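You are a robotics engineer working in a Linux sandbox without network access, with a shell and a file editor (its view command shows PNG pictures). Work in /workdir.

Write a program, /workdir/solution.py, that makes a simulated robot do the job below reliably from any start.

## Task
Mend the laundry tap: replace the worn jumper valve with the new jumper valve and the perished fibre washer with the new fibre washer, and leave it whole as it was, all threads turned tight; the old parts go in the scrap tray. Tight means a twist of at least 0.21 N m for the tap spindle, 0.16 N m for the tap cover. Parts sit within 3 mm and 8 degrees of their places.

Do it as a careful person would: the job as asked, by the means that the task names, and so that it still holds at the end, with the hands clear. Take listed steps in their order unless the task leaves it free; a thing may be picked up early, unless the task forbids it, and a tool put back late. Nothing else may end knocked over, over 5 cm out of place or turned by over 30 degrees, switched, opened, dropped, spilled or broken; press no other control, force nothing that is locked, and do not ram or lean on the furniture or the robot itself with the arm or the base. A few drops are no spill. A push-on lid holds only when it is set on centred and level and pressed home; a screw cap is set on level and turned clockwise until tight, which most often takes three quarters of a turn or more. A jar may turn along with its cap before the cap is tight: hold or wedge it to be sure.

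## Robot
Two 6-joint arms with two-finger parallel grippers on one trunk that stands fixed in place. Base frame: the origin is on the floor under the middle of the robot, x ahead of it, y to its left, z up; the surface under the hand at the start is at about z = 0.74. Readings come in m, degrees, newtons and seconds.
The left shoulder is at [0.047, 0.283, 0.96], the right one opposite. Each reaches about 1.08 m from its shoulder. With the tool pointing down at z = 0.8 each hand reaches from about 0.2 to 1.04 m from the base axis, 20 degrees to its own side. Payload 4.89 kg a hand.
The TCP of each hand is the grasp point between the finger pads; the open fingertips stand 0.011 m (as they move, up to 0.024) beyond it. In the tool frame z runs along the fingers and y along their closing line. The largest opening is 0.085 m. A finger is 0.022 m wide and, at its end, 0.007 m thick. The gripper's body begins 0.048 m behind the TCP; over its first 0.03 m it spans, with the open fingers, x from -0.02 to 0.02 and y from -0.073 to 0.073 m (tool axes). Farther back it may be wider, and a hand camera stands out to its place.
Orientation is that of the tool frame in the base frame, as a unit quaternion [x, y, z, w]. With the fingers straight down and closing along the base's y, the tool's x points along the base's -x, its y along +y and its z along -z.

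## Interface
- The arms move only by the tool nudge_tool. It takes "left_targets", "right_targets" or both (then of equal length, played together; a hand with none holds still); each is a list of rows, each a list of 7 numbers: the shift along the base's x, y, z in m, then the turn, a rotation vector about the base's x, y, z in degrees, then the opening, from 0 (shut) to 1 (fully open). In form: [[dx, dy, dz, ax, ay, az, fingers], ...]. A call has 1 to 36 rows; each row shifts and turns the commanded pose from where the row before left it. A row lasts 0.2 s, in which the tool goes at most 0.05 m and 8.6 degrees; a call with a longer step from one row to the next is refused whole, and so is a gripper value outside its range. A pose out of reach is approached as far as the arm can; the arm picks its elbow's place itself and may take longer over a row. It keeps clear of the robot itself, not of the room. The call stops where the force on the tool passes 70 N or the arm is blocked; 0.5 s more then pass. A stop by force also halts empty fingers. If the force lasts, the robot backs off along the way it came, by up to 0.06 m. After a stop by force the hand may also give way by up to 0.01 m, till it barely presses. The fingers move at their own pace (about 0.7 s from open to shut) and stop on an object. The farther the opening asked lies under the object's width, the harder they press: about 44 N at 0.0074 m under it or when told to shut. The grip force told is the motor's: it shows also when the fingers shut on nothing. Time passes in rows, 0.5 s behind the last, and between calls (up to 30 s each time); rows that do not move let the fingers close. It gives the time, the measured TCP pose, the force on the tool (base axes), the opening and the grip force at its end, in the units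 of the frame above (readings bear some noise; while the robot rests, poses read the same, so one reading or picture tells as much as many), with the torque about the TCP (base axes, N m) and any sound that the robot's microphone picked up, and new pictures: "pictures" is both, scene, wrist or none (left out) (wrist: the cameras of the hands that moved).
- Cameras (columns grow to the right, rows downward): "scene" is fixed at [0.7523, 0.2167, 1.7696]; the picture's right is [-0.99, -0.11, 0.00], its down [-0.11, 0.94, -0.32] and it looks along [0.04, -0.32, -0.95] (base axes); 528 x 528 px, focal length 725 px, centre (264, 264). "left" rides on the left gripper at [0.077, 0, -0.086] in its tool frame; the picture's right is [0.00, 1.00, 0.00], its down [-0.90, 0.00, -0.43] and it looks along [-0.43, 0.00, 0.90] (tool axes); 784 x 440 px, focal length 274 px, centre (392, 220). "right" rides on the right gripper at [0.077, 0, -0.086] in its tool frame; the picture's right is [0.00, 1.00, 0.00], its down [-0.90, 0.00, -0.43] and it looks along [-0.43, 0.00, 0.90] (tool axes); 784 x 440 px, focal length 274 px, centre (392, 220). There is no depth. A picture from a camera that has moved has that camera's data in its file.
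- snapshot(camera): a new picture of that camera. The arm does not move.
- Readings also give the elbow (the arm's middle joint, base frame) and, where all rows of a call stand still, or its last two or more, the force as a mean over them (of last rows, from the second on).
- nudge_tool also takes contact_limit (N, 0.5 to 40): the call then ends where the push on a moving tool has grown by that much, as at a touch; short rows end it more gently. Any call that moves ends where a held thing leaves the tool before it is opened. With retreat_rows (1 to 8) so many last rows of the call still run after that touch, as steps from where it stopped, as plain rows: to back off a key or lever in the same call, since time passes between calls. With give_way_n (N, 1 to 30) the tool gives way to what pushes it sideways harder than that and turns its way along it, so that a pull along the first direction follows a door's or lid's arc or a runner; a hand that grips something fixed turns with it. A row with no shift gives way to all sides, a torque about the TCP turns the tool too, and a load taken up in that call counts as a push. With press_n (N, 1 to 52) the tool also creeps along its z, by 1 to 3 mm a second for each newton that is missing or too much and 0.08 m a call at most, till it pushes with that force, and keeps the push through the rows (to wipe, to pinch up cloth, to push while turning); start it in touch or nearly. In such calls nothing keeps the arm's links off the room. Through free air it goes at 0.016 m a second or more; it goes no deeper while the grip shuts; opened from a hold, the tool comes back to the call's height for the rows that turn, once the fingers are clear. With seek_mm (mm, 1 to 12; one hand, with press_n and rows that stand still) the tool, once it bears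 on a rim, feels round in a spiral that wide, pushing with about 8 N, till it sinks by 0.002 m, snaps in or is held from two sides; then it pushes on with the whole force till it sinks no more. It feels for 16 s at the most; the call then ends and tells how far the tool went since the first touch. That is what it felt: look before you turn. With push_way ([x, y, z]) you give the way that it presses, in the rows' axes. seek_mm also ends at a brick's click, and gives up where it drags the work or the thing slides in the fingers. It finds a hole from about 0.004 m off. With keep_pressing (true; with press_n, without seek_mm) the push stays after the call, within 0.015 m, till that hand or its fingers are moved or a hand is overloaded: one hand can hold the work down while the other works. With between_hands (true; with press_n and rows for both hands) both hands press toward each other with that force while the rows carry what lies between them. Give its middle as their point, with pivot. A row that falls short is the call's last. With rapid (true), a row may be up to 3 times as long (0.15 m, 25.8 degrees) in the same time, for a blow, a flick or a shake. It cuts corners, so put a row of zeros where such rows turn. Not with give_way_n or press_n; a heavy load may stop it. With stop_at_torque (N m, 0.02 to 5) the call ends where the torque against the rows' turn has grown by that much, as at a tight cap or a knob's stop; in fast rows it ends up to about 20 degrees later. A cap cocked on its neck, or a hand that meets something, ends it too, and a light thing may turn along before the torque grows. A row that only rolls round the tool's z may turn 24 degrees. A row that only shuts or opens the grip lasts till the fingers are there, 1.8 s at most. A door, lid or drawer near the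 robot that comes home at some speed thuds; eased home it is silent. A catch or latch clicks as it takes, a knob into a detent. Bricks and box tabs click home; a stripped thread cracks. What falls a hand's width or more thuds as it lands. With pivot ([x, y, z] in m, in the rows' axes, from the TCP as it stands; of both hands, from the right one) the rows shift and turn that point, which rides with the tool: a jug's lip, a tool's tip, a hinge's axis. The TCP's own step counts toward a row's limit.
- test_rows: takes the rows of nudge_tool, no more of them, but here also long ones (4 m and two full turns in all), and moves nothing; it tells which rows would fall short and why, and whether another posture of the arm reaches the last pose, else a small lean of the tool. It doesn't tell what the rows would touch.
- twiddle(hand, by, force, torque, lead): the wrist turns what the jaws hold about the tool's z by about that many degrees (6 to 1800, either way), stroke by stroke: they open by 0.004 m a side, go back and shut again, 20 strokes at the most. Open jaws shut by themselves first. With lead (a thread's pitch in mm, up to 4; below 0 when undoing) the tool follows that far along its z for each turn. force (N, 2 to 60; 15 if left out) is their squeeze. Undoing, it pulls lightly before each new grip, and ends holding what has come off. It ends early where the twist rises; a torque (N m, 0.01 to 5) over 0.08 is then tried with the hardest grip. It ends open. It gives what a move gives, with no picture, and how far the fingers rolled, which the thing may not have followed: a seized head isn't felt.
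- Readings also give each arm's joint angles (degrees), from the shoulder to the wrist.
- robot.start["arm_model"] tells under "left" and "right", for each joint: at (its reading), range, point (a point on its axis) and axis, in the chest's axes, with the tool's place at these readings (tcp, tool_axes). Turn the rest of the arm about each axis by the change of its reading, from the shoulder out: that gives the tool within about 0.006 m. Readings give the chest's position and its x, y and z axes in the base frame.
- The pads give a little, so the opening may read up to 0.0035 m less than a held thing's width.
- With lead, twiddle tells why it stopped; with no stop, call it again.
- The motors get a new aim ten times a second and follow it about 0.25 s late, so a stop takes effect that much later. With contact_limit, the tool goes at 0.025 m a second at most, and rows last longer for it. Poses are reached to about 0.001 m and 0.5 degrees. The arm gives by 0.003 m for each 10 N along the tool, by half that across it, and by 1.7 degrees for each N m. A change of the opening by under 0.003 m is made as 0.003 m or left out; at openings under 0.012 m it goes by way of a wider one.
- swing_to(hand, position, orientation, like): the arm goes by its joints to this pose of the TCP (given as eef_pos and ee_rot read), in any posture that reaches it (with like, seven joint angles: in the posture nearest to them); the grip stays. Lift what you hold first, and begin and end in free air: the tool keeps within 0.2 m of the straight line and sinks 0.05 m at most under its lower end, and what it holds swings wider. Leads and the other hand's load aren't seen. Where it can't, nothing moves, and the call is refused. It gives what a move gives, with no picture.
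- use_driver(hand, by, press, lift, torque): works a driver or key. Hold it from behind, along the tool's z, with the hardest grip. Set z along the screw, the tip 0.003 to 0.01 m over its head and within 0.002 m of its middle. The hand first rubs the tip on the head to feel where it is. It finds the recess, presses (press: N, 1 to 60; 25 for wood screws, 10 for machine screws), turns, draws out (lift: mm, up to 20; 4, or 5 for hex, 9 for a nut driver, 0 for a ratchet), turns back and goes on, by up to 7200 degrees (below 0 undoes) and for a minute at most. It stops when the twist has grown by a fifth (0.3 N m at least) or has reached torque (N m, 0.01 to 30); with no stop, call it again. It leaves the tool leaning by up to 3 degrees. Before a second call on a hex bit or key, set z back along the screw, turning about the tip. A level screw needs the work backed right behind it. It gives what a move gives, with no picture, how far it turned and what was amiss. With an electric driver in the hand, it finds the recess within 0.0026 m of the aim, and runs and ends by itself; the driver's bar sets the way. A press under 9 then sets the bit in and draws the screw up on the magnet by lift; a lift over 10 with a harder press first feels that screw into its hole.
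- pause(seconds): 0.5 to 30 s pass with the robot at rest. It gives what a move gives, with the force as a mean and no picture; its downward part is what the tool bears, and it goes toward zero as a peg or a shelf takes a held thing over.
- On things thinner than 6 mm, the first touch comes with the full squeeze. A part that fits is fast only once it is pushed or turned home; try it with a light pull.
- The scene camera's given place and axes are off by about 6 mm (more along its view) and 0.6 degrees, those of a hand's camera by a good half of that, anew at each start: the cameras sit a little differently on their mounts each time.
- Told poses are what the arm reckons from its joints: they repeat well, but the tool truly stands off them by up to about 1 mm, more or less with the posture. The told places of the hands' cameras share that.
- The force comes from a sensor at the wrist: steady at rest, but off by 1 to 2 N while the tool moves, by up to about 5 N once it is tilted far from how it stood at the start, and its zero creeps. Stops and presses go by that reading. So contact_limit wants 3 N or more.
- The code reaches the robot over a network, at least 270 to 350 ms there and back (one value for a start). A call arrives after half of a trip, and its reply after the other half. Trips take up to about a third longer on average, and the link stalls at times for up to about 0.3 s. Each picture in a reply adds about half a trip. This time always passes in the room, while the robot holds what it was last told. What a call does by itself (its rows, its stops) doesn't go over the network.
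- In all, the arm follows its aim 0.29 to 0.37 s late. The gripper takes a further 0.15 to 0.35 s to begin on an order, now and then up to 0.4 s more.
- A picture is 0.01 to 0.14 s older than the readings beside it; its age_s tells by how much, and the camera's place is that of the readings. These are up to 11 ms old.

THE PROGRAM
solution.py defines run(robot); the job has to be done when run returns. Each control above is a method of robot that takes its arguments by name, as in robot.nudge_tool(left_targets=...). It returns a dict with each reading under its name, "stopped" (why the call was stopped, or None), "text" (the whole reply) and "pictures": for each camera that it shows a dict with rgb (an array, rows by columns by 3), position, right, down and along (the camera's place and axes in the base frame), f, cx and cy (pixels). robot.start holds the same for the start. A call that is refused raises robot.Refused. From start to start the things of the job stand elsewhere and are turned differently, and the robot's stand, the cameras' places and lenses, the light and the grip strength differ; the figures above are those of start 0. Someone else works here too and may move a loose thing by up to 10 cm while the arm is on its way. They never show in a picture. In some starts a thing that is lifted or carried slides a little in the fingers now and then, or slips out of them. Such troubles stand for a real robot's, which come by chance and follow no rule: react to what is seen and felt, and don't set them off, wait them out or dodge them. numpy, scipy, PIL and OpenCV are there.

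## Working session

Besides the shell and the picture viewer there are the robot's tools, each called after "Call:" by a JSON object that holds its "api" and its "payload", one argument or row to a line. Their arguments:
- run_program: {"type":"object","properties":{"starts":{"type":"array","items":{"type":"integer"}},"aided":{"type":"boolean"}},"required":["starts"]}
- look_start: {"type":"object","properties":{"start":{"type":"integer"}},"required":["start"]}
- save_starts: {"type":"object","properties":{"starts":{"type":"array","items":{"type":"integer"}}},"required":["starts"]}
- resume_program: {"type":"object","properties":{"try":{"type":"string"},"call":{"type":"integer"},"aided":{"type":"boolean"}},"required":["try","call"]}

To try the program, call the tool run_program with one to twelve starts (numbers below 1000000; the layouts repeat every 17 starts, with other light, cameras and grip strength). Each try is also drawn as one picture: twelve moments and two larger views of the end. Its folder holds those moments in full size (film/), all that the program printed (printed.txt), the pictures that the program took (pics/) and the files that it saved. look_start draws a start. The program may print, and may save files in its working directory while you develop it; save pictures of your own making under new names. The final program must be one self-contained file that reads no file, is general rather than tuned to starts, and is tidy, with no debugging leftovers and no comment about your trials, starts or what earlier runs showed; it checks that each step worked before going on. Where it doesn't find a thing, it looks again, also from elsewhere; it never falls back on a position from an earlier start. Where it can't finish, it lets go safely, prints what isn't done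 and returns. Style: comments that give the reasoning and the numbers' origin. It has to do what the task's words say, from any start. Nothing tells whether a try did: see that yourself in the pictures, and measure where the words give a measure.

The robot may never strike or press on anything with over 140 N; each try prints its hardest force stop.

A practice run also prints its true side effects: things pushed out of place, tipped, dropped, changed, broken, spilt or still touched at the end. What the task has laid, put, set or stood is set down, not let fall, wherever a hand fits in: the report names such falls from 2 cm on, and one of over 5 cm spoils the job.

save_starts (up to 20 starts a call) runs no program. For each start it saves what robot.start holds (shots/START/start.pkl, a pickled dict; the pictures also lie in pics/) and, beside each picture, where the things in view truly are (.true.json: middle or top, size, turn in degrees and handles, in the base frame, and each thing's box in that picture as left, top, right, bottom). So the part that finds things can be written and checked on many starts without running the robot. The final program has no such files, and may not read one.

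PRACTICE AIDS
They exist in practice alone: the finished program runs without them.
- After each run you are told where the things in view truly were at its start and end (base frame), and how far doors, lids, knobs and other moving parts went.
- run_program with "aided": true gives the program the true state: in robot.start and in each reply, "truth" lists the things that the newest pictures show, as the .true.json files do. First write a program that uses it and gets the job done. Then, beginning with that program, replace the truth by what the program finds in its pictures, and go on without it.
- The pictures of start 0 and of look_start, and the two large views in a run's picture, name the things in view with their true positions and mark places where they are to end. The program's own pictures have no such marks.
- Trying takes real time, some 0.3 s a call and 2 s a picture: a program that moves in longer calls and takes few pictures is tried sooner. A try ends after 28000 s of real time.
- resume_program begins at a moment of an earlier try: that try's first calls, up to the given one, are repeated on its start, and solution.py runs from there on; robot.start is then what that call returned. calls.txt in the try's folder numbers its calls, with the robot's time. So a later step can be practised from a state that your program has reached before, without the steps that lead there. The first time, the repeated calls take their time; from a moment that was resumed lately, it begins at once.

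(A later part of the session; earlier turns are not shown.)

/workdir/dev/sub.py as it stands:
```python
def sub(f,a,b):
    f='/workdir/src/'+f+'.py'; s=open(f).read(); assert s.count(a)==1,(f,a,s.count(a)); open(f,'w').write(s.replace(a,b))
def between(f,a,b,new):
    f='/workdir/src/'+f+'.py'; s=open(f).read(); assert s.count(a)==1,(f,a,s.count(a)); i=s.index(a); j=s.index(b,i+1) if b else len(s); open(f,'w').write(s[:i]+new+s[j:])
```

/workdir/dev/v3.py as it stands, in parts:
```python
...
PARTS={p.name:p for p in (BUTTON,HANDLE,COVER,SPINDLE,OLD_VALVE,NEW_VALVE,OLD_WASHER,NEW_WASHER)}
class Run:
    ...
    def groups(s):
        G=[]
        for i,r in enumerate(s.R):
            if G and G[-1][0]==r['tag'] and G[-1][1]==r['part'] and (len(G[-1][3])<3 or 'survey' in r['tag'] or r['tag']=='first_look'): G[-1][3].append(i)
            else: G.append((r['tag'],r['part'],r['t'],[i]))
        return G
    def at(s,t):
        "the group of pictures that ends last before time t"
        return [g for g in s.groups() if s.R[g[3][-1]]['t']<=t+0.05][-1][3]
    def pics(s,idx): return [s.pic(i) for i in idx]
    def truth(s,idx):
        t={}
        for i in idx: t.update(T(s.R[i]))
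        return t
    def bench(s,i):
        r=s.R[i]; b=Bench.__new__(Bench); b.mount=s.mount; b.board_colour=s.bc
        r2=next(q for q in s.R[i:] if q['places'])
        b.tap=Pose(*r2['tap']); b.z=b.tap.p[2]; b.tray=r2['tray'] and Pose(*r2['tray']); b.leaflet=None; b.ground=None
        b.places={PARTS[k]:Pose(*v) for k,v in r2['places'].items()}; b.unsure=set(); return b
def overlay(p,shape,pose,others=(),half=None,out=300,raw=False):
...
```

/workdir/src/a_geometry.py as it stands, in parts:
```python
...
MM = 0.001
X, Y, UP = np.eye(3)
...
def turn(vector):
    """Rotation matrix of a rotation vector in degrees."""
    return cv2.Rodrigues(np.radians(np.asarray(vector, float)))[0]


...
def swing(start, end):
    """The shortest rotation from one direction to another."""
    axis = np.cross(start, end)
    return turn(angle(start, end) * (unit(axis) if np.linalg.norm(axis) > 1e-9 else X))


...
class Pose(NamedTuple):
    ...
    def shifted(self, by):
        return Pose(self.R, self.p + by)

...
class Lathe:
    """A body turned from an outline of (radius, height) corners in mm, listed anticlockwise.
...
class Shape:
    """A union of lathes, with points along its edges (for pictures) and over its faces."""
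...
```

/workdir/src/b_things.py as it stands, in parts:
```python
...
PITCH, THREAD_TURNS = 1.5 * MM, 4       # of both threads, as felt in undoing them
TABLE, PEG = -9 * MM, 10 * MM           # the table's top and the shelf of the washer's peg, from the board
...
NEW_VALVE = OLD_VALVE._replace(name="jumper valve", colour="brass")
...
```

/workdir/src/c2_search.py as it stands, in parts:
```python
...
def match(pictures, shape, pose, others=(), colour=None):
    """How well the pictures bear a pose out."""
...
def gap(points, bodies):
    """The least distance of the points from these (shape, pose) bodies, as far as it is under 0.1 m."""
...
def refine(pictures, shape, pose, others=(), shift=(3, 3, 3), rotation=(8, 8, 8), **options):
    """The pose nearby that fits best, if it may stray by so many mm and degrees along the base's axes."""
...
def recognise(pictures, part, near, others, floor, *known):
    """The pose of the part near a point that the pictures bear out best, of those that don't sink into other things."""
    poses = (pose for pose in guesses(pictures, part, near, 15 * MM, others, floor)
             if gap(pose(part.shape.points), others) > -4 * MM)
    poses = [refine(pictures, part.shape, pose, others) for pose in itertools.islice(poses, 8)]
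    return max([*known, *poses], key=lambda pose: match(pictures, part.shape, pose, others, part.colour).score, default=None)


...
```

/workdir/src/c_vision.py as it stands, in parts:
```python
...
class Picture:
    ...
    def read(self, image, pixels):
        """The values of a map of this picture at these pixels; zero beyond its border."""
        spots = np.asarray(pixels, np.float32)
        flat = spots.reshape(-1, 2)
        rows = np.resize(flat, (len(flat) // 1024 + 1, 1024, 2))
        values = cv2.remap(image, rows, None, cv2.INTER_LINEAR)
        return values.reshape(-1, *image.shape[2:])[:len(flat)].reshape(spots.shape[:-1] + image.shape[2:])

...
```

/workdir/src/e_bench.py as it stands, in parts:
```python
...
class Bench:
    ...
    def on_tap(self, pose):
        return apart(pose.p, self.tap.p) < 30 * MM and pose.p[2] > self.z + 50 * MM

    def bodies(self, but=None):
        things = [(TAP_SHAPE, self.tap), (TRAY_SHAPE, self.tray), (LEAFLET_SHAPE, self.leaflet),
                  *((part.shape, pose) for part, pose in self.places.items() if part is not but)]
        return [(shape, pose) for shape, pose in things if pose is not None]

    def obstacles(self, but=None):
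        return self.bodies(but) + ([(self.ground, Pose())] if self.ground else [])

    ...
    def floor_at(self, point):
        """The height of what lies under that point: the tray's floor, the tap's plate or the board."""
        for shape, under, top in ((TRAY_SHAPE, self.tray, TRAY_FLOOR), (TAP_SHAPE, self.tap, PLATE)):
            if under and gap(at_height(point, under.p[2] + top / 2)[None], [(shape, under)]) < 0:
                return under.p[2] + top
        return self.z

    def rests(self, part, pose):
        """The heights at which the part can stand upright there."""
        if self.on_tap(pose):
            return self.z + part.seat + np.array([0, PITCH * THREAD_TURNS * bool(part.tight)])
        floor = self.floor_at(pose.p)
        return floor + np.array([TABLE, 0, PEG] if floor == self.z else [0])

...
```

```bash
cd /workdir; for s in 215 217; do echo == $s; cat runs/032_start$s/printed.txt | tail; tail -5 runs/032_start$s/log.txt; tail -3 runs/032_start$s/calls.txt | cut -c1-200; done; free -m; dmesg 2>/dev/null | tail -5; cat /sys/fs/cgroup/memory.events /sys/fs/cgroup/memory.max /sys/fs/cgroup/memory.peak 2>/dev/null; echo; sed -n 1,75p runs/032_start213/log.txt | cut -c1-200
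```

```text
== 215
  55.4 button top 0.8975
  55.4 calibrated [1.9 -32.4 -112.2] [0.8199 -0.1180 0.7495] -0.2 0.46
  55.4 stock tray ('[0.558 -0.198 0.749]', 0) leaflet ('[0.722 -0.334 0.740]', -8) cpu 2.2
  55.4    seen? True fibre washer [895.90 0.74 1530.87 0.97] at [-265.7 50.4 9.8] tilt 1 yaw 1 ERR [-0.8 0.4 0.8] true tilt 0
  55.4    seen? True jumper valve [481.97 0.61 621.62 0.40] at [-254.5 107.6 -0.4] tilt 1 yaw 1 ERR [-0.3 0.5 0.1] true tilt 0
33 46.9 s snapshot
34 53.2 s nudge_tool
35 55.4 s nudge_tool
== 217
  51.3 calibrated [4.1 -29.1 -109.9] [0.8201 -0.1174 0.7490] -0.4 0.42
  60.1    feel True [-0.1 -0.2 172.9] yaw 0 F [-0.3 0.2 1.5] Tz 0.02 w 0.0
  60.1 button top 0.8979
  60.1 calibrated [3.6 -28.0 -111.0] [0.8202 -0.1176 0.7499] -1.1 0.42
  60.1 stock tray ('[0.657 -0.106 0.750]', -89) leaflet ('[0.694 -0.372 0.741]', 2) cpu 25.4
33 51.6 s snapshot
34 58.0 s nudge_tool
35 60.1 s nudge_tool
               total        used        free      shared  buff/cache   available
Mem:            3984         362        3578          13         273        3621
Swap:              0           0           0

   0.0 spot_tap ('[0.8334 -0.1777 0.7490]', 0.2) cpu 0.5
  25.8 spot_tap ('[0.8190 -0.1690 0.7490]', 0.3) cpu 1.7
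  73.0 calibrated [0.3 -33.1 -110.8] [0.8197 -0.1687 0.7490] -0.7 0.39
  92.1    feel True [-0.0 0.0 172.9] yaw 0 F [0.3 0.3 1.6] Tz 0.05 w 0.0
  92.1 button top 0.8979
  92.1 calibrated [0.3 -32.6 -111.8] [0.8197 -0.1687 0.7499] -0.8 0.39
  92.1 stock tray ('[0.557 -0.249 0.750]', 0) leaflet ('[0.826 -0.425 0.741]', 10) cpu 2.6
  92.1    seen? True fibre washer [803.92 0.75 1303.71 0.96] at [-265.8 50.2 9.1] tilt 1 yaw -120 ERR [-1.1 -0.5 0.5] true tilt 0
  92.1    seen? True jumper valve [397.51 0.51 706.43 0.46] at [-133.3 -184.9 -1.1] tilt 105 yaw 95 ERR [-1.7 -2.0 -1.9] true tilt 101
  92.1    seen? True jumper valve [198.48 0.37 165.24 0.66] at [-468.5 80.0 21.7] tilt 131 yaw -46 ERR [-345.6 290.5 13.7] true tilt 101
  92.1    seen? False jumper valve [279.81 0.48 482.79 0.03] at [158.2 -26.9 13.3] tilt 145 yaw -150 ERR [298.8 178.3 2.4] true tilt 101
  92.1    seen? False jumper valve [214.79 0.30 176.22 0.00] at [-467.1 80.8 43.9] tilt 124 yaw -70 ERR [-343.9 293.3 37.8] true tilt 101
  92.1 ===== put_aside jumper valve
 126.7    seen? True jumper valve [505.95 0.49 1517.32 0.57] at [-132.6 -183.6 -0.1] tilt 105 yaw 117 ERR [-0.6 -0.7 -0.8] true tilt 101
 126.7    seen? True jumper valve [505.95 0.49 1517.32 0.57] at [-132.6 -183.6 -0.1] tilt 105 yaw 117 ERR [-0.6 -0.7 -0.8] true tilt 101
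 126.7 found jumper valve at [-132.6 -183.6 -0.1] tilt 105 yaw 117 ERR [-0.6 -0.7 -0.8] true tilt 101 cpu 1.3
 126.7 plan grip [-132.2 -207.1 13.1] yaw -89 lean [3 0] pitch -102 open 22 place [-163.5 58.3 24.5] yaw 120 lean [1 1] tilt 101
 137.7    still True brass tol 4 near 100 best 100
 142.9    feel True [-131.6 -207.6 15.2] yaw -89 F [-0.2 0.1 0.4] Tz 0.03 w 23.2
 146.3    closed [-132.8 -206.9 15.6] yaw -89 F [0.3 0.4 0.5] Tz 0.04 w 6.4
 149.0    feel False [-132.8 -206.8 40.7] yaw -89 F [-0.1 0.5 0.3] Tz 0.00 w 6.4
 156.7    feel True [-163.3 58.2 25.2] yaw 120 F [0.2 0.7 0.7] Tz 0.04 w 6.4
 170.1    seen? True jumper valve [508.40 0.40 1536.33 0.55] at [-152.2 38.6 8.9] tilt 107 yaw -38 ERR [0.1 -0.1 -1.5] true tilt 101
 170.1    seen? True jumper valve [511.89 0.40 1533.23 0.55] at [-152.2 38.6 8.8] tilt 108 yaw -66 ERR [0.1 -0.2 -1.8] true tilt 101
 170.1 found jumper valve at [-152.2 38.6 8.8] tilt 108 yaw -66 ERR [0.1 -0.2 -1.8] true tilt 101 cpu 1.0
 170.1 plan grip [-164.0 59.7 20.8] yaw -61 lean [-5 -3] pitch 102 open 22 place [-163.5 58.3 24.5] yaw -60 lean [1 1] tilt 101
 181.9    still True brass tol 4 near 143 best 143
 187.3    feel True [-164.5 59.9 24.7] yaw -61 F [0.1 1.0 1.3] Tz 0.03 w 23.2
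Setback: the fingers met something on the way to the jumper valve
 187.3 recover [-164.5 59.9 24.7] yaw -61 F [0.1 1.0 1.3] Tz 0.03 w 23.2
 192.0    feel False [-165.9 62.4 54.3] yaw -61 F [-0.1 0.4 0.4] Tz 0.03 w 35.3
 207.6    seen? True jumper valve [515.87 0.39 1541.84 0.57] at [-152.3 38.2 8.7] tilt 107 yaw -54 ERR [0.2 -0.5 -1.7] true tilt 101
 207.6 found jumper valve at [-152.3 38.2 8.7] tilt 107 yaw -54 ERR [0.2 -0.5 -1.7] true tilt 101 cpu 0.2
 207.6 plan grip [-163.9 59.3 21.0] yaw 119 lean [-4 -2] pitch -102 open 22 place [-163.5 58.3 24.5] yaw 120 lean [1 1] tilt 101
 217.9    still True brass tol 4 near 84 best 84
 221.7    feel True [-163.1 59.6 24.5] yaw 119 F [-0.1 0.1 1.2] Tz 0.05 w 22.4
Setback: the fingers met something on the way to the jumper valve
 221.7 recover [-163.1 59.6 24.5] yaw 119 F [-0.1 0.1 1.2] Tz 0.05 w 22.4
 226.2    feel False [-164.6 62.6 54.1] yaw 119 F [-0.1 0.2 0.2] Tz 0.04 w 34.4
 241.0    seen? True jumper valve [494.09 0.37 1526.16 0.56] at [-152.0 38.5 8.9] tilt 108 yaw -33 ERR [0.3 -0.4 -1.7] true tilt 101
 241.0 found jumper valve at [-152.0 38.5 8.9] tilt 108 yaw -33 ERR [0.3 -0.4 -1.7] true tilt 101 cpu 0.2
 241.0 plan grip [-158.1 39.9 25.5] yaw -54 lean [22 -1] pitch 126 open 22 place [-153.4 40.8 27.3] yaw -60 lean [22 13] tilt 101
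 252.3    still True brass tol 4 near 94 best 94
 259.7    feel True [-158.5 38.4 29.0] yaw -54 F [-0.8 0.1 1.7] Tz 0.01 w 23.2
Setback: the fingers met something on the way to the jumper valve
 259.7 recover [-158.5 38.4 29.0] yaw -54 F [-0.8 0.1 1.7] Tz 0.01 w 23.2
 264.2    feel False [-159.2 27.4 56.5] yaw -54 F [-0.8 0.5 0.1] Tz -0.03 w 35.3
 280.0    seen? True jumper valve [508.86 0.39 1541.49 0.60] at [-152.1 38.4 8.9] tilt 107 yaw -38 ERR [0.2 -0.3 -1.4] true tilt 101
 280.0 found jumper valve at [-152.1 38.4 8.9] tilt 107 yaw -38 ERR [0.2 -0.3 -1.4] true tilt 101 cpu 0.2
 280.0 plan grip [-150.5 45.3 25.7] yaw -67 lean [6 18] pitch 120 open 22 place [-154.0 41.8 27.6] yaw -60 lean [16 10] tilt 101
 292.1    still True brass tol 4 near 103 best 103
 299.5    feel True [-149.1 45.1 28.7] yaw -67 F [0.5 -0.4 1.7] Tz 0.05 w 22.4
Setback: the fingers met something on the way to the jumper valve
 299.5 recover [-149.1 45.1 28.7] yaw -67 F [0.5 -0.4 1.7] Tz 0.05 w 22.4
 304.4    feel False [-140.3 42.1 57.6] yaw -67 F [1.0 0.6 0.5] Tz 0.07 w 34.4
 320.2    seen? True jumper valve [510.14 0.38 1538.52 0.54] at [-152.1 38.5 9.3] tilt 108 yaw -49 ERR [0.2 -0.3 -1.3] true tilt 101
 320.2 found jumper valve at [-152.1 38.5 9.3] tilt 108 yaw -49 ERR [0.2 -0.3 -1.3] true tilt 101 cpu 0.2
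 320.2 plan grip [-166.7 64.5 22.2] yaw 119 lean [-31 -17] pitch -72 open 22 place [-166.3 63.1 26.1] yaw 120 lean [-25 -15] tilt 101
 331.2    still True brass tol 4 near 97 best 97
 334.4    feel True [-167.4 66.7 26.0] yaw 119 F [1.1 -0.1 2.3] Tz -0.01 w 22.7
Setback: the fingers met something on the way to the jumper valve
 334.4 recover [-167.4 66.7 26.0] yaw 119 F [1.1 -0.1 2.3] Tz -0.01 w 22.7
 338.8    feel False [-176.7 81.6 49.9] yaw 119 F [0.3 -0.1 1.4] Tz 0.03 w 34.7
 354.7    seen? True jumper valve [509.28 0.37 1542.13 0.57] at [-152.0 38.5 9.2] tilt 107 yaw -37 ERR [0.2 -0.3 -1.2] true tilt 101
 354.7 found jumper valve at [-152.0 38.5 9.2] tilt 107 yaw -37 ERR [0.2 -0.3 -1.2] true tilt 101 cpu 0.2
 354.7 plan grip [-154.6 54.3 26.3] yaw 113 lean [11 20] pitch -126 open 22 place [-158.8 50.2 29.1] yaw 120 lean [22 13] tilt 101
 367.9    still True brass tol 4 near 58 best 58
 371.6    feel True [-153.5 54.0 29.1] yaw 113 F [1.1 -0.1 1.8] Tz 0.10 w 22.4
Setback: the fingers met something on the way to the jumper valve
 371.6 recover [-153.5 54.0 29.1] yaw 113 F [1.1 -0.1 1.8] Tz 0.10 w 22.4
 376.1    feel False [-143.4 48.3 55.9] yaw 113 F [0.6 0.4 1.0] Tz 0.08 w 34.4
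 391.4    seen? True jumper valve [510.90 0.39 1544.44 0.56] at [-152.1 38.5 9.5] tilt 108 yaw -47 ERR [0.1 -0.3 -1.0] true tilt 101
 391.4 found jumper valve at [-152.1 38.5 9.5] tilt 108 yaw -47 ERR [0.1 -0.3 -1.0] true tilt 101 cpu 0.2
 391.4 plan grip [-158.2 39.8 26.3] yaw 126 lean [23 -1] pitch -126 open 22 place [-153.3 40.7 27.5] yaw 120 lean [22 13] tilt 101
 405.0    still True brass tol 4 near 51 best 51
```

```bash
cd /workdir; grep -n -A22 "fit fibre washer" runs/032_start212/log.txt | cut -c1-200; grep -n "plan grip\|stock" runs/032_start212/log.txt | cut -c1-200
```

```text
128: 659.7 ===== fit fibre washer
129- 673.4    seen? True fibre washer [1083.96 0.70 3328.42 0.95] at [-265.1 49.9 9.4] tilt 0 yaw -118 ERR [-0.2 -0.2 0.0] true tilt 0
130- 673.4    seen? True fibre washer [1087.77 0.70 3328.19 0.95] at [-265.1 49.9 9.4] tilt 0 yaw -58 ERR [-0.2 -0.2 -0.0] true tilt 0
131- 673.4 found fibre washer at [-265.1 49.9 10.0] tilt 0 yaw 0 ERR [-0.2 -0.3 0.6] true tilt 0 cpu 1.0
132- 679.2    still True red tol 4 near 328 best 328
133- 686.7    feel False [-265.2 49.8 28.6] yaw -0 F [-0.8 0.3 -0.5] Tz 0.01 w 54.0
134- 688.7    closed [-265.2 50.0 28.9] yaw 0 F [-0.3 0.0 -0.3] Tz 0.01 w 37.5
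135- 691.2    feel False [-265.0 49.9 53.7] yaw 0 F [-0.8 0.5 -1.3] Tz 0.00 w 37.5
136- 699.1    still True red tol 2 near 302 best 302
137- 699.1    still True None tol 4 near 640 best 640
138- 703.4    feel True [-0.1 -1.0 101.7] yaw 0 F [0.1 0.4 0.1] Tz 0.02 w 37.5
139- 709.7    sent {'press_n': 8, 'seek_mm': 3} it sank and bears again, or is held from two side [3.6 0.2 100.9] yaw -1 F [-0.8 0.1 -0.6] Tz 0.01 w 37.5 ['the right tool went since the first touch: [
140- 711.3    feel True [3.4 0.3 100.9] yaw -1 F [-0.9 0.2 0.3] Tz 0.02 w 37.5
141- 724.6    follow [-0.1 -0.0] 0.3 0.45
142- 724.6    seen? True fibre washer [1247.51 0.51 4498.68 0.89] at [2.4 0.2 81.5] tilt 1 yaw 3 ERR [-0.7 0.1 -0.9] true tilt 6
143- 724.6    seen? True fibre washer [1238.65 0.64 4421.93 0.90] at [3.0 0.1 81.7] tilt 5 yaw 3 ERR [0.0 -0.0 -0.7] true tilt 6
144- 724.6 found fibre washer at [3.0 0.1 81.7] tilt 5 yaw 3 ERR [0.0 -0.0 -0.7] true tilt 6 cpu 1.6
145- 724.6 plan grip [4.6 0.2 99.7] yaw 3 lean [-0 5] pitch 0 open 54 place [-188.0 63.0 22.5] yaw 0 lean [0 0] tilt 0
146- 732.2    still True red tol 4 near 323 best 323
147- 736.5    feel False [5.3 -0.2 99.5] yaw 3 F [-0.5 0.4 0.0] Tz 0.02 w 54.0
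148- 743.1    closed [4.3 0.3 99.9] yaw 3 F [-0.1 0.3 0.0] Tz 0.01 w 37.5
149- 745.7    feel False [4.3 0.2 125.8] yaw 3 F [-0.5 0.2 -1.0] Tz 0.00 w 37.5
150- 751.5    feel True [-188.1 63.4 22.6] yaw 0 F [-0.5 0.3 -0.2] Tz 0.02 w 37.5
7:  92.7 stock tray ('[0.612 -0.232 0.749]', -89) leaflet ('[0.726 -0.406 0.740]', 14) cpu 2.8
21: 138.4 plan grip [0.3 0.2 161.5] yaw -0 lean [0 0] pitch 0 open 34 place [-101.0 -99.0 25.5] yaw 0 lean [0 0] tilt 0
35: 189.2 plan grip [0.1 -0.1 137.0] yaw 0 lean [0 0] pitch 0 open 74 place [-134.0 -6.0 21.0] yaw 0 lean [0 0] tilt 0
47: 236.1 plan grip [0.2 -0.2 101.0] yaw -150 lean [0 0] pitch 0 open 68 place [19.0 -111.0 35.0] yaw 0 lean [0 0] tilt 0
69: 356.1 plan grip [-0.1 0.0 110.5] yaw -150 lean [-0 0] pitch 0 open 45 place [-206.0 -24.0 35.5] yaw 0 lean [0 0] tilt 0
92: 492.0 plan grip [-0.1 0.4 110.5] yaw -0 lean [0 0] pitch 0 open 22 place [-177.1 -112.0 48.5] yaw 0 lean [0 0] tilt 0
106: 558.7 plan grip [-0.0 0.0 98.7] yaw -0 lean [0 0] pitch 0 open 54 place [-218.9 -113.1 26.5] yaw -45 lean [0 0] tilt 0
145: 724.6 plan grip [4.6 0.2 99.7] yaw 3 lean [-0 5] pitch 0 open 54 place [-188.0 63.0 22.5] yaw 0 lean [0 0] tilt 0
```

```bash
cd /workdir; for d in runs/030_* runs/032_*; do echo "$d $(awk '/===== fit fibre washer/{f=1} /===== fit tap spindle/{f=0} f&&/closed|feel True|sent|found/' $d/log.txt | head -6 | sed -E 's/ +/ /g; s/yaw -?[0-9]+ F \[[^]]*\] Tz [-0-9.]+ w [0-9.]+//; s/\{.*\}//; s/cpu.*//; s/found fibre washer//; s/^ ?[0-9.]+//; s/\[.the right.*//; s/yaw -?[0-9]+//' | cut -c1-78 | tr '\n' '|')"; done
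```

```text
runs/030_start17   at [-265.0 50.1 10.0] tilt 0  ERR [0.3 -0.1 0.7] true tilt 0 | closed [-264.5 50.3 28.8] | feel True [-0.2 -0.1 101.2] | sent  it sank and bears again, or is held from two side [0.2 -0.1 99.6]  | feel True [0.2 -0.1 99.6] |  at [-0.4 0.0 80.7] tilt 0  ERR [-0.2 -0.2 0.4] true tilt 0 |
runs/030_start20   at [-264.7 50.4 10.0] tilt 0  ERR [1.2 -0.1 1.2] true tilt 0 | closed [-265.1 50.7 28.8] | feel True [-0.1 0.2 97.8] | sent  [1.0 0.8 96.6]  | feel True [1.0 0.9 96.6] |  at [0.6 0.9 80.7] tilt 0  ERR [0.5 -0.6 0.9] true tilt 0 |
runs/030_start21   at [-264.6 50.7 10.0] tilt 0  ERR [1.2 0.3 0.9] true tilt 0 | closed [-265.1 50.9 28.5] | feel True [-0.1 -0.1 99.7] | sent  it sank and bears again, or is held from two side [0.1 1.0 99.5]  | feel True [0.3 0.7 99.5] |  at [0.4 0.7 80.7] tilt 0  ERR [1.3 0.3 0.6] true tilt 0 |
runs/030_start22   at [-265.0 50.6 10.0] tilt 0  ERR [0.4 0.4 0.8] true tilt 0 | closed [-265.0 50.6 28.4] | feel True [-0.2 0.4 99.3] | sent  it sank and bears again, or is held from two side [-0.2 1.1 99.0]  | feel True [-0.1 1.1 99.0] |  at [0.2 0.8 80.7] tilt 0  ERR [0.6 -0.5 0.5] true tilt 0 |
runs/030_start23   at [-265.0 50.1 10.0] tilt 0  ERR [0.3 0.5 1.5] true tilt 0 | closed [-265.2 50.0 28.5] | feel True [-0.2 -0.4 99.6] | sent  it sank and bears again, or is held from two side [-0.0 0.9 99.5]  | feel True [-0.0 0.9 99.5] |  at [0.1 0.5 80.7] tilt 0  ERR [0.4 -0.0 1.2] true tilt 0 |
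runs/030_start24   at [-264.8 50.1 10.0] tilt 0  ERR [0.6 0.3 0.9] true tilt 0 | closed [-265.0 50.3 27.7] | feel True [0.6 0.2 98.7] | sent  it sank and bears again, or is held from two side [0.7 0.7 96.7]  | feel True [0.7 0.7 96.7] |  at [0.4 0.3 80.7] tilt 0  ERR [-0.2 -0.5 0.6] true tilt 0 |
runs/030_start26 
runs/030_start32   at [-264.9 50.3 10.0] tilt 0  ERR [0.2 -0.2 0.8] true tilt 0 | closed [-264.7 49.9 28.1] | feel True [0.5 0.4 99.2] | sent  it sank and bears again, or is held from two side [-0.1 -0.9 98.6]  | feel True [-0.1 -0.9 98.6] |  at [-0.0 -0.5 80.7] tilt 0  ERR [0.1 0.1 0.5] true tilt 0 |
runs/032_start205   at [-264.7 50.0 10.0] tilt 0  ERR [0.3 0.5 1.6] true tilt 0 | closed [-264.1 50.2 27.9] | feel True [-0.2 0.1 100.2] | sent  it sank and bears again, or is held from two side [0.9 1.1 98.8]  | feel True [0.9 1.1 98.8] |  at [0.1 0.8 80.7] tilt 0  ERR [0.1 0.3 1.3] true tilt 0 |
runs/032_start206   at [-265.0 50.3 10.0] tilt 0  ERR [0.0 -0.1 0.5] true tilt 0 | closed [-265.1 50.2 27.8] | feel True [0.3 0.1 98.5] | sent  it sank and bears again, or is held from two side [-0.8 0.0 98.4]  | feel True [-0.8 0.1 98.4] |  at [-0.8 -0.4 80.7] tilt 0  ERR [0.3 -0.8 0.2] true tilt 0 |
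runs/032_start212   at [-265.1 49.9 10.0] tilt 0  ERR [-0.2 -0.3 0.6] true tilt 0 | closed [-265.2 50.0 28.9] | feel True [-0.1 -1.0 101.7] | sent  it sank and bears again, or is held from two side [3.6 0.2 100.9]  | feel True [3.4 0.3 100.9] |  at [3.0 0.1 81.7] tilt 5  ERR [0.0 -0.0 -0.7] true tilt 6 |
runs/032_start213 
runs/032_start214   at [-264.8 50.0 10.0] tilt 0  ERR [0.0 0.3 1.0] true tilt 0 | closed [-264.7 48.9 28.4] | feel True [-0.4 -0.1 99.6] | sent  [0.3 0.8 98.6]  | feel True [0.5 0.7 98.5] |  at [0.3 0.6 80.7] tilt 0  ERR [0.1 0.9 0.7] true tilt 0 |
runs/032_start215 
runs/032_start216   at [-264.8 50.1 10.0] tilt 0  ERR [0.3 -0.4 1.0] true tilt 0 | closed [-265.1 49.4 27.2] | feel True [-0.6 -0.5 100.1] | sent  it sank and bears again, or is held from two side [-0.1 0.7 97.9]  | feel True [-0.1 0.6 97.9] |  at [0.3 0.7 80.7] tilt 0  ERR [0.4 -0.8 0.7] true tilt 0 |
runs/032_start217 
runs/032_start218   at [-264.9 50.3 10.0] tilt 0  ERR [0.2 -0.8 0.9] true tilt 0 | closed [-264.9 50.6 28.1] | feel True [-0.2 -0.5 97.1] | sent  [0.4 1.0 96.7]  | feel True [0.4 1.0 96.7] |  at [-0.6 0.6 80.7] tilt 0  ERR [-0.5 -0.5 0.6] true tilt 0 |
runs/032_start219   at [-265.0 50.1 10.0] tilt 0  ERR [0.3 -0.2 0.8] true tilt 0 | closed [-265.4 50.9 28.8] | feel True [0.3 0.1 101.7] | sent  [-1.2 0.2 99.4]  | feel True [-1.3 0.3 99.4] |  at [-0.7 0.4 80.7] tilt 0  ERR [0.6 0.0 0.5] true tilt 0 |
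runs/032_start220   at [-265.0 49.9 10.0] tilt 0  ERR [0.1 -0.3 0.5] true tilt 0 | closed [-265.3 50.0 28.5] | feel True [0.1 -0.2 101.2] | sent  it sank and bears again, or is held from two side [-1.3 0.0 98.9]  | feel True [-1.3 0.0 98.9] |  at [-0.8 0.3 80.7] tilt 0  ERR [-0.7 0.0 0.2] true tilt 0 |
runs/032_start230   at [-265.0 50.3 10.0] tilt 0  ERR [-0.1 -0.4 0.9] true tilt 0 | closed [-264.8 50.4 27.5] | feel True [0.2 0.1 98.6] | sent  [0.1 0.8 98.1]  | feel True [0.2 0.7 98.1] |  at [0.3 0.7 80.7] tilt 0  ERR [0.2 -1.0 0.6] true tilt 0 |
```

```bash
cd /workdir; cat > /tmp/ed.py <<'E'
exec(open('/workdir/dev/sub.py').read())
between('e_bench','    def rests(self','    def seen_in','''    def rests(self, part, pose):
        """The heights of the surfaces on which the part may rest there."""
        if self.on_tap(pose):
            return self.z + part.seat + np.array([0, PITCH * THREAD_TURNS * bool(part.tight)])
        floor = self.floor_at(pose(part.shape.middle))
        return floor + np.array([TABLE, 0, PEG] if floor == self.z else [0])

    def settled(self, pictures, part, pose):
        """The pose made to stand or lie flat on what is under it, unless it is seen to lean on something."""
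        shape, others = part.shape, self.bodies(part)
        if pose.tilt > 90 and not part.lying:
            pose = pose @ Pose(turn(180 * X), 2 * shape.middle[2] * UP)
        tilt = min((0, part.lying or 0, 180), key=lambda tilt: abs(tilt - pose.tilt))
        if abs(tilt - pose.tilt) > 25:
            return pose
        if tilt == part.lying:
            yaw = pose.bearing
        else:
            yaw = Pose(swing(pose.axis, turn(tilt * Y) @ UP) @ pose.R).yaw if part.repeat else 0
        R, rotation = turn(yaw * UP) @ turn(tilt * Y), (0, 0, 6 if part.repeat or tilt == part.lying else 0)
        flat = refine(pictures, shape, Pose(R, pose(shape.middle) - R @ shape.middle), others, rotation=rotation)
        drop = min(flat(shape.points)[:, 2].min() - self.rests(part, flat), key=abs)
        if abs(drop) < (2 if self.on_tap(flat) else 5) * MM:
            flat = refine(pictures, shape, flat.shifted(-drop * UP), others, (2, 2, 0), rotation, blurs=(1.4, 1, 0.7))
        # On a small part a tilt of 10 degrees is only a pixel or two, so it takes a reason to believe in one.
        may_lean = part in self.unsure and gap(pose(shape.points), self.obstacles(part)) < 3 * MM
        free, held = (match(pictures, shape, p, others, part.colour).score for p in (pose, flat))
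        self.dbg=(free,held,drop,flat)
        return pose if may_lean and held < free - 0.2 * abs(free) else flat

''')
E
python /tmp/ed.py; cat > /tmp/t3.py <<'E'
exec(open('/workdir/dev/v3.py').read())
for name in sys.argv[1:]:
    r=Run(name)
    for tag,pn,t,idx in r.groups():
        if tag!='look_closely' or len(idx)<3 or pn is None: continue
        tr=r.truth(idx).get(pn)
        if not tr or tr['tilt']<10: continue
        part=PARTS[pn]; b=r.bench(idx[0]); P=r.pics(idx); b.unsure={part}
        pose=recognise(P,part,np.array(tr['centre']),b.bodies(part),b.z+TABLE)
        out=b.settled(P,part,pose); free,held,drop,flat=b.dbg
        e=lambda q:np.round((q(part.shape.middle)-tr['centre'])/MM,1)
        print(name,pn,int(t),'true',tr['tilt'],'free %.0f'%pose.tilt,e(pose),'%.0f'%free,'flat %.0f'%flat.tilt,e(flat),'%.0f'%held,'drop %.1f'%(drop/MM),'%.2f'%match(P,part.shape,flat,b.bodies(part)).edges,flush=True)
E
grep -l "true tilt [1-9][0-9]" runs/0[23]*/log.txt; python /tmp/t3.py 032_start213 032_start230 032_start219 032_start218 030_start26 029_start15 029_start9 2>&1 | cut -c1-170
```

```text
runs/027_start15/log.txt
runs/027_start9/log.txt
runs/028_start15/log.txt
runs/028_start9/log.txt
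runs/029_start15/log.txt
runs/029_start9/log.txt
runs/030_start26/log.txt
runs/030_start32/log.txt
runs/032_start213/log.txt
runs/032_start219/log.txt
runs/032_start230/log.txt
032_start213 jumper valve 119 true 101 free 104 [-0.6 -0.6 -0.8] 130 flat 101 [-0.4 -0.7  1.3] 73 drop -2.1 0.38
032_start213 jumper valve 163 true 101 free 107 [ 0.1 -0.2 -1.7] 88 flat 101 [0.  0.1 1.3] -4 drop -3.7 0.23
032_start213 jumper valve 200 true 101 free 107 [ 0.2 -0.5 -1.7] 82 flat 101 [-0.1 -0.2  1.3] 3 drop -3.3 0.24
032_start213 jumper valve 234 true 101 free 108 [ 0.3 -0.4 -1.6] 68 flat 101 [ 0.1 -0.3  1.3] -6 drop -4.3 0.22
032_start213 jumper valve 273 true 101 free 107 [ 0.2 -0.3 -1.5] 93 flat 101 [0.2 0.1 1.3] 8 drop -3.5 0.24
032_start213 jumper valve 313 true 101 free 108 [ 0.2 -0.3 -1.3] 68 flat 101 [-0.2  0.   1.3] 12 drop -3.0 0.26
032_start213 jumper valve 348 true 101 free 107 [ 0.2 -0.3 -1.2] 73 flat 101 [ 0.1 -0.1  1.3] -8 drop -3.6 0.23
032_start213 jumper valve 384 true 101 free 108 [ 0.1 -0.4 -1.1] 86 flat 101 [-0.1 -0.1  1.3] 5 drop -3.4 0.24
032_start230 jumper valve 106 true 101 free 101 [-0.4 -0.4 -0.6] 182 flat 101 [-0.4  0.1  0.8] 143 drop -1.3 0.50
032_start230 jumper valve 147 true 101 free 104 [-0.1 -0.6 -0.9] 127 flat 101 [-0.1 -0.5  0.8] 86 drop -1.4 0.40
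Traceback (most recent call last):
  File "/tmp/t3.py", line 10, in <module>
    out=b.settled(P,part,pose); free,held,drop,flat=b.dbg
                                                    ^^^^^
AttributeError: 'Bench' object has no attribute 'dbg'
```

```bash
cd /workdir; cat > /tmp/t4.py <<'E'
exec(open('/workdir/dev/v3.py').read())
r=Run('032_start213'); ims=[]
idx=r.at(171); part=NEW_VALVE; tr=r.truth(idx)[part.name]; b=r.bench(idx[0]); P=r.pics(idx); b.unsure={part}
pose=recognise(P,part,np.array(tr['centre']),b.bodies(part),b.z+TABLE); b.settled(P,part,pose); flat=b.dbg[3]
for q,raw in ((pose,True),(pose,False),(flat,False)):
    ims+=[overlay(p,part.shape,q,half=38,out=380,raw=raw) for p in P]
Image.fromarray(np.vstack([np.hstack(ims[i:i+3]) for i in (0,3,6)])).save('/tmp/m.png')
E
python /tmp/t4.py
```

```text
(no output)
```

View /tmp/m.png

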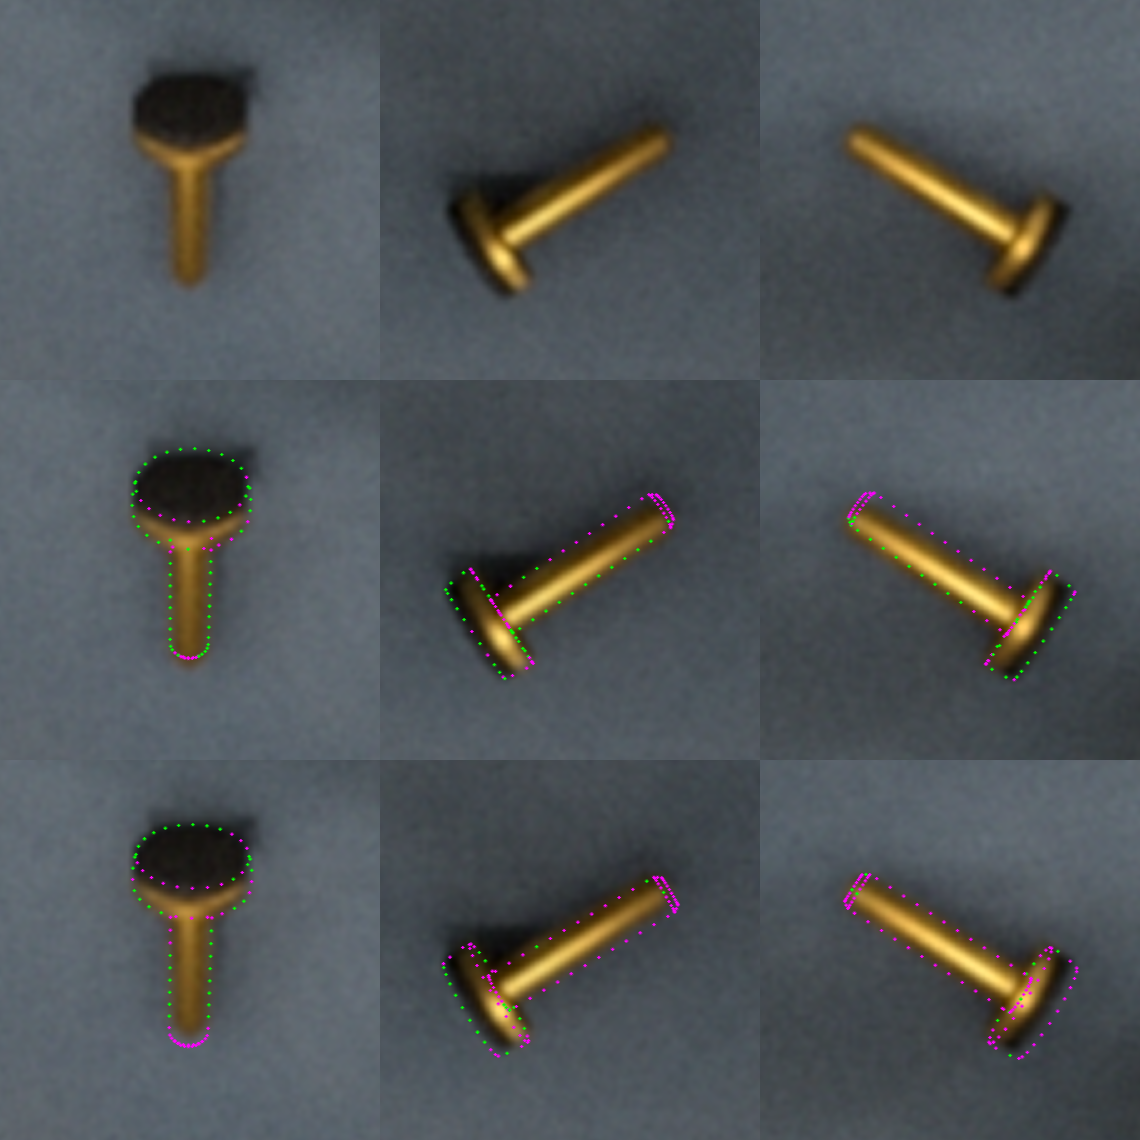

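```bash
cd /workdir; cat > /tmp/t5.py <<'E'
exec(open('/workdir/dev/v3.py').read())
data=[]
for name in ['032_start213','032_start230','032_start219','032_start205','032_start206','032_start214','032_start216','032_start218','032_start220','030_start26','030_start20','030_start23']:
    r=Run(name); n=0
    for tag,pn,t,idx in r.groups():
        if tag!='look_closely' or len(idx)<3 or pn is None or 'valve' not in pn: continue
        tr=r.truth(idx).get(pn)
        if not tr: continue
        if tr['tilt']>90:
            n+=1
            if n>2: continue
        part=PARTS[pn]; b=r.bench(idx[0]); P=r.pics(idx)
        pose=Pose(p=np.array(tr['centre'])-part.shape.middle) if tr['tilt']<3 else recognise(P,part,np.array(tr['centre']),b.bodies(part),b.z+TABLE)
        kind=('old' if 'worn' in pn else 'new')+(' tap' if b.on_tap(pose) else ' lying' if tr['tilt']>90 else ' lean' if tr['tilt']>3 else ' stand')
        row=[]
        for r_,tip,head in ((3.2,0,9),(3.0,1,9),(2.8,1,9),(2.6,1,9),(2.8,1,8.7),(2.6,1,8.5)):
            sh=Shape(Lathe([(0,0),(head-0.5,0),(head,2.5),(head,5),(r_,5)]+([(r_,34),(r_*0.6,35.5),(0,36)] if tip else [(3.2,35),(2.5,36),(0,36)]),24))
            q=refine(P,sh,pose,b.bodies(part)); m=match(P,sh,q,b.bodies(part))
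            row.append((m.edges,abs(q.tilt-tr['tilt']),*(q(sh.middle)-tr['centre'])/MM))
        data.append((kind,np.array(row)))
for k in sorted({d[0] for d in data}):
    a=np.array([d[1] for d in data if d[0]==k]); print(k,len(a)); print(' mean',a[:,:,0].mean(0),'min',a[:,:,0].min(0),'tilt',a[:,:,1].mean(0),'z',a[:,:,4].mean(0),'xy',np.hypot(a[:,:,2],a[:,:,3]).mean(0))
E
time python /tmp/t5.py
```

```text
new lean 1
 mean [0.43 0.44 0.46 0.47 0.44 0.44] min [0.43 0.44 0.46 0.47 0.44 0.44] tilt [2.21 2.45 2.18 2.29 2.07 2.12] z [-0.14 -0.19 -0.28 -0.22 -0.23 -0.19] xy [0.6  0.75 1.03 1.11 0.99 1.04]
new lying 6
 mean [0.52 0.53 0.54 0.52 0.54 0.52] min [0.41 0.43 0.45 0.45 0.45 0.44] tilt [2.08 1.59 1.53 1.83 1.63 1.77] z [-0.59 -0.46 -0.39 -0.42 -0.35 -0.36] xy [0.59 0.55 0.56 0.56 0.59 0.57]
new stand 18
 mean [0.62 0.65 0.64 0.62 0.65 0.61] min [0.6  0.62 0.61 0.6  0.62 0.58] tilt [0.36 0.29 0.34 0.37 0.33 0.34] z [-0.28 -0.02 -0.02 -0.06  0.07  0.19] xy [0.49 0.48 0.48 0.48 0.47 0.47]
new tap 10
 mean [0.47 0.51 0.48 0.42 0.48 0.42] min [0.4  0.46 0.44 0.4  0.44 0.39] tilt [0.4  0.34 0.51 0.85 0.49 0.74] z [0.48 0.57 0.58 0.55 0.86 1.13] xy [0.66 0.63 0.63 0.62 0.63 0.63]
old stand 21
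 mean [0.64 0.67 0.65 0.61 0.62 0.54] min [0.53 0.55 0.54 0.53 0.53 0.48] tilt [0.32 0.18 0.22 0.3  0.25 0.4 ] z [-0.33 -0.1  -0.09 -0.12 -0.14 -0.08] xy [0.5  0.51 0.52 0.52 0.53 0.52]
old tap 11
 mean [0.46 0.48 0.43 0.35 0.43 0.37] min [0.4  0.41 0.38 0.31 0.37 0.33] tilt [0.59 0.24 0.32 0.48 0.35 0.56] z [0.21 0.69 0.77 0.79 0.93 1.23] xy [0.57 0.56 0.55 0.53 0.55 0.54]
real	0m25.729s
user	0m31.761s
sys	0m0.216s
```

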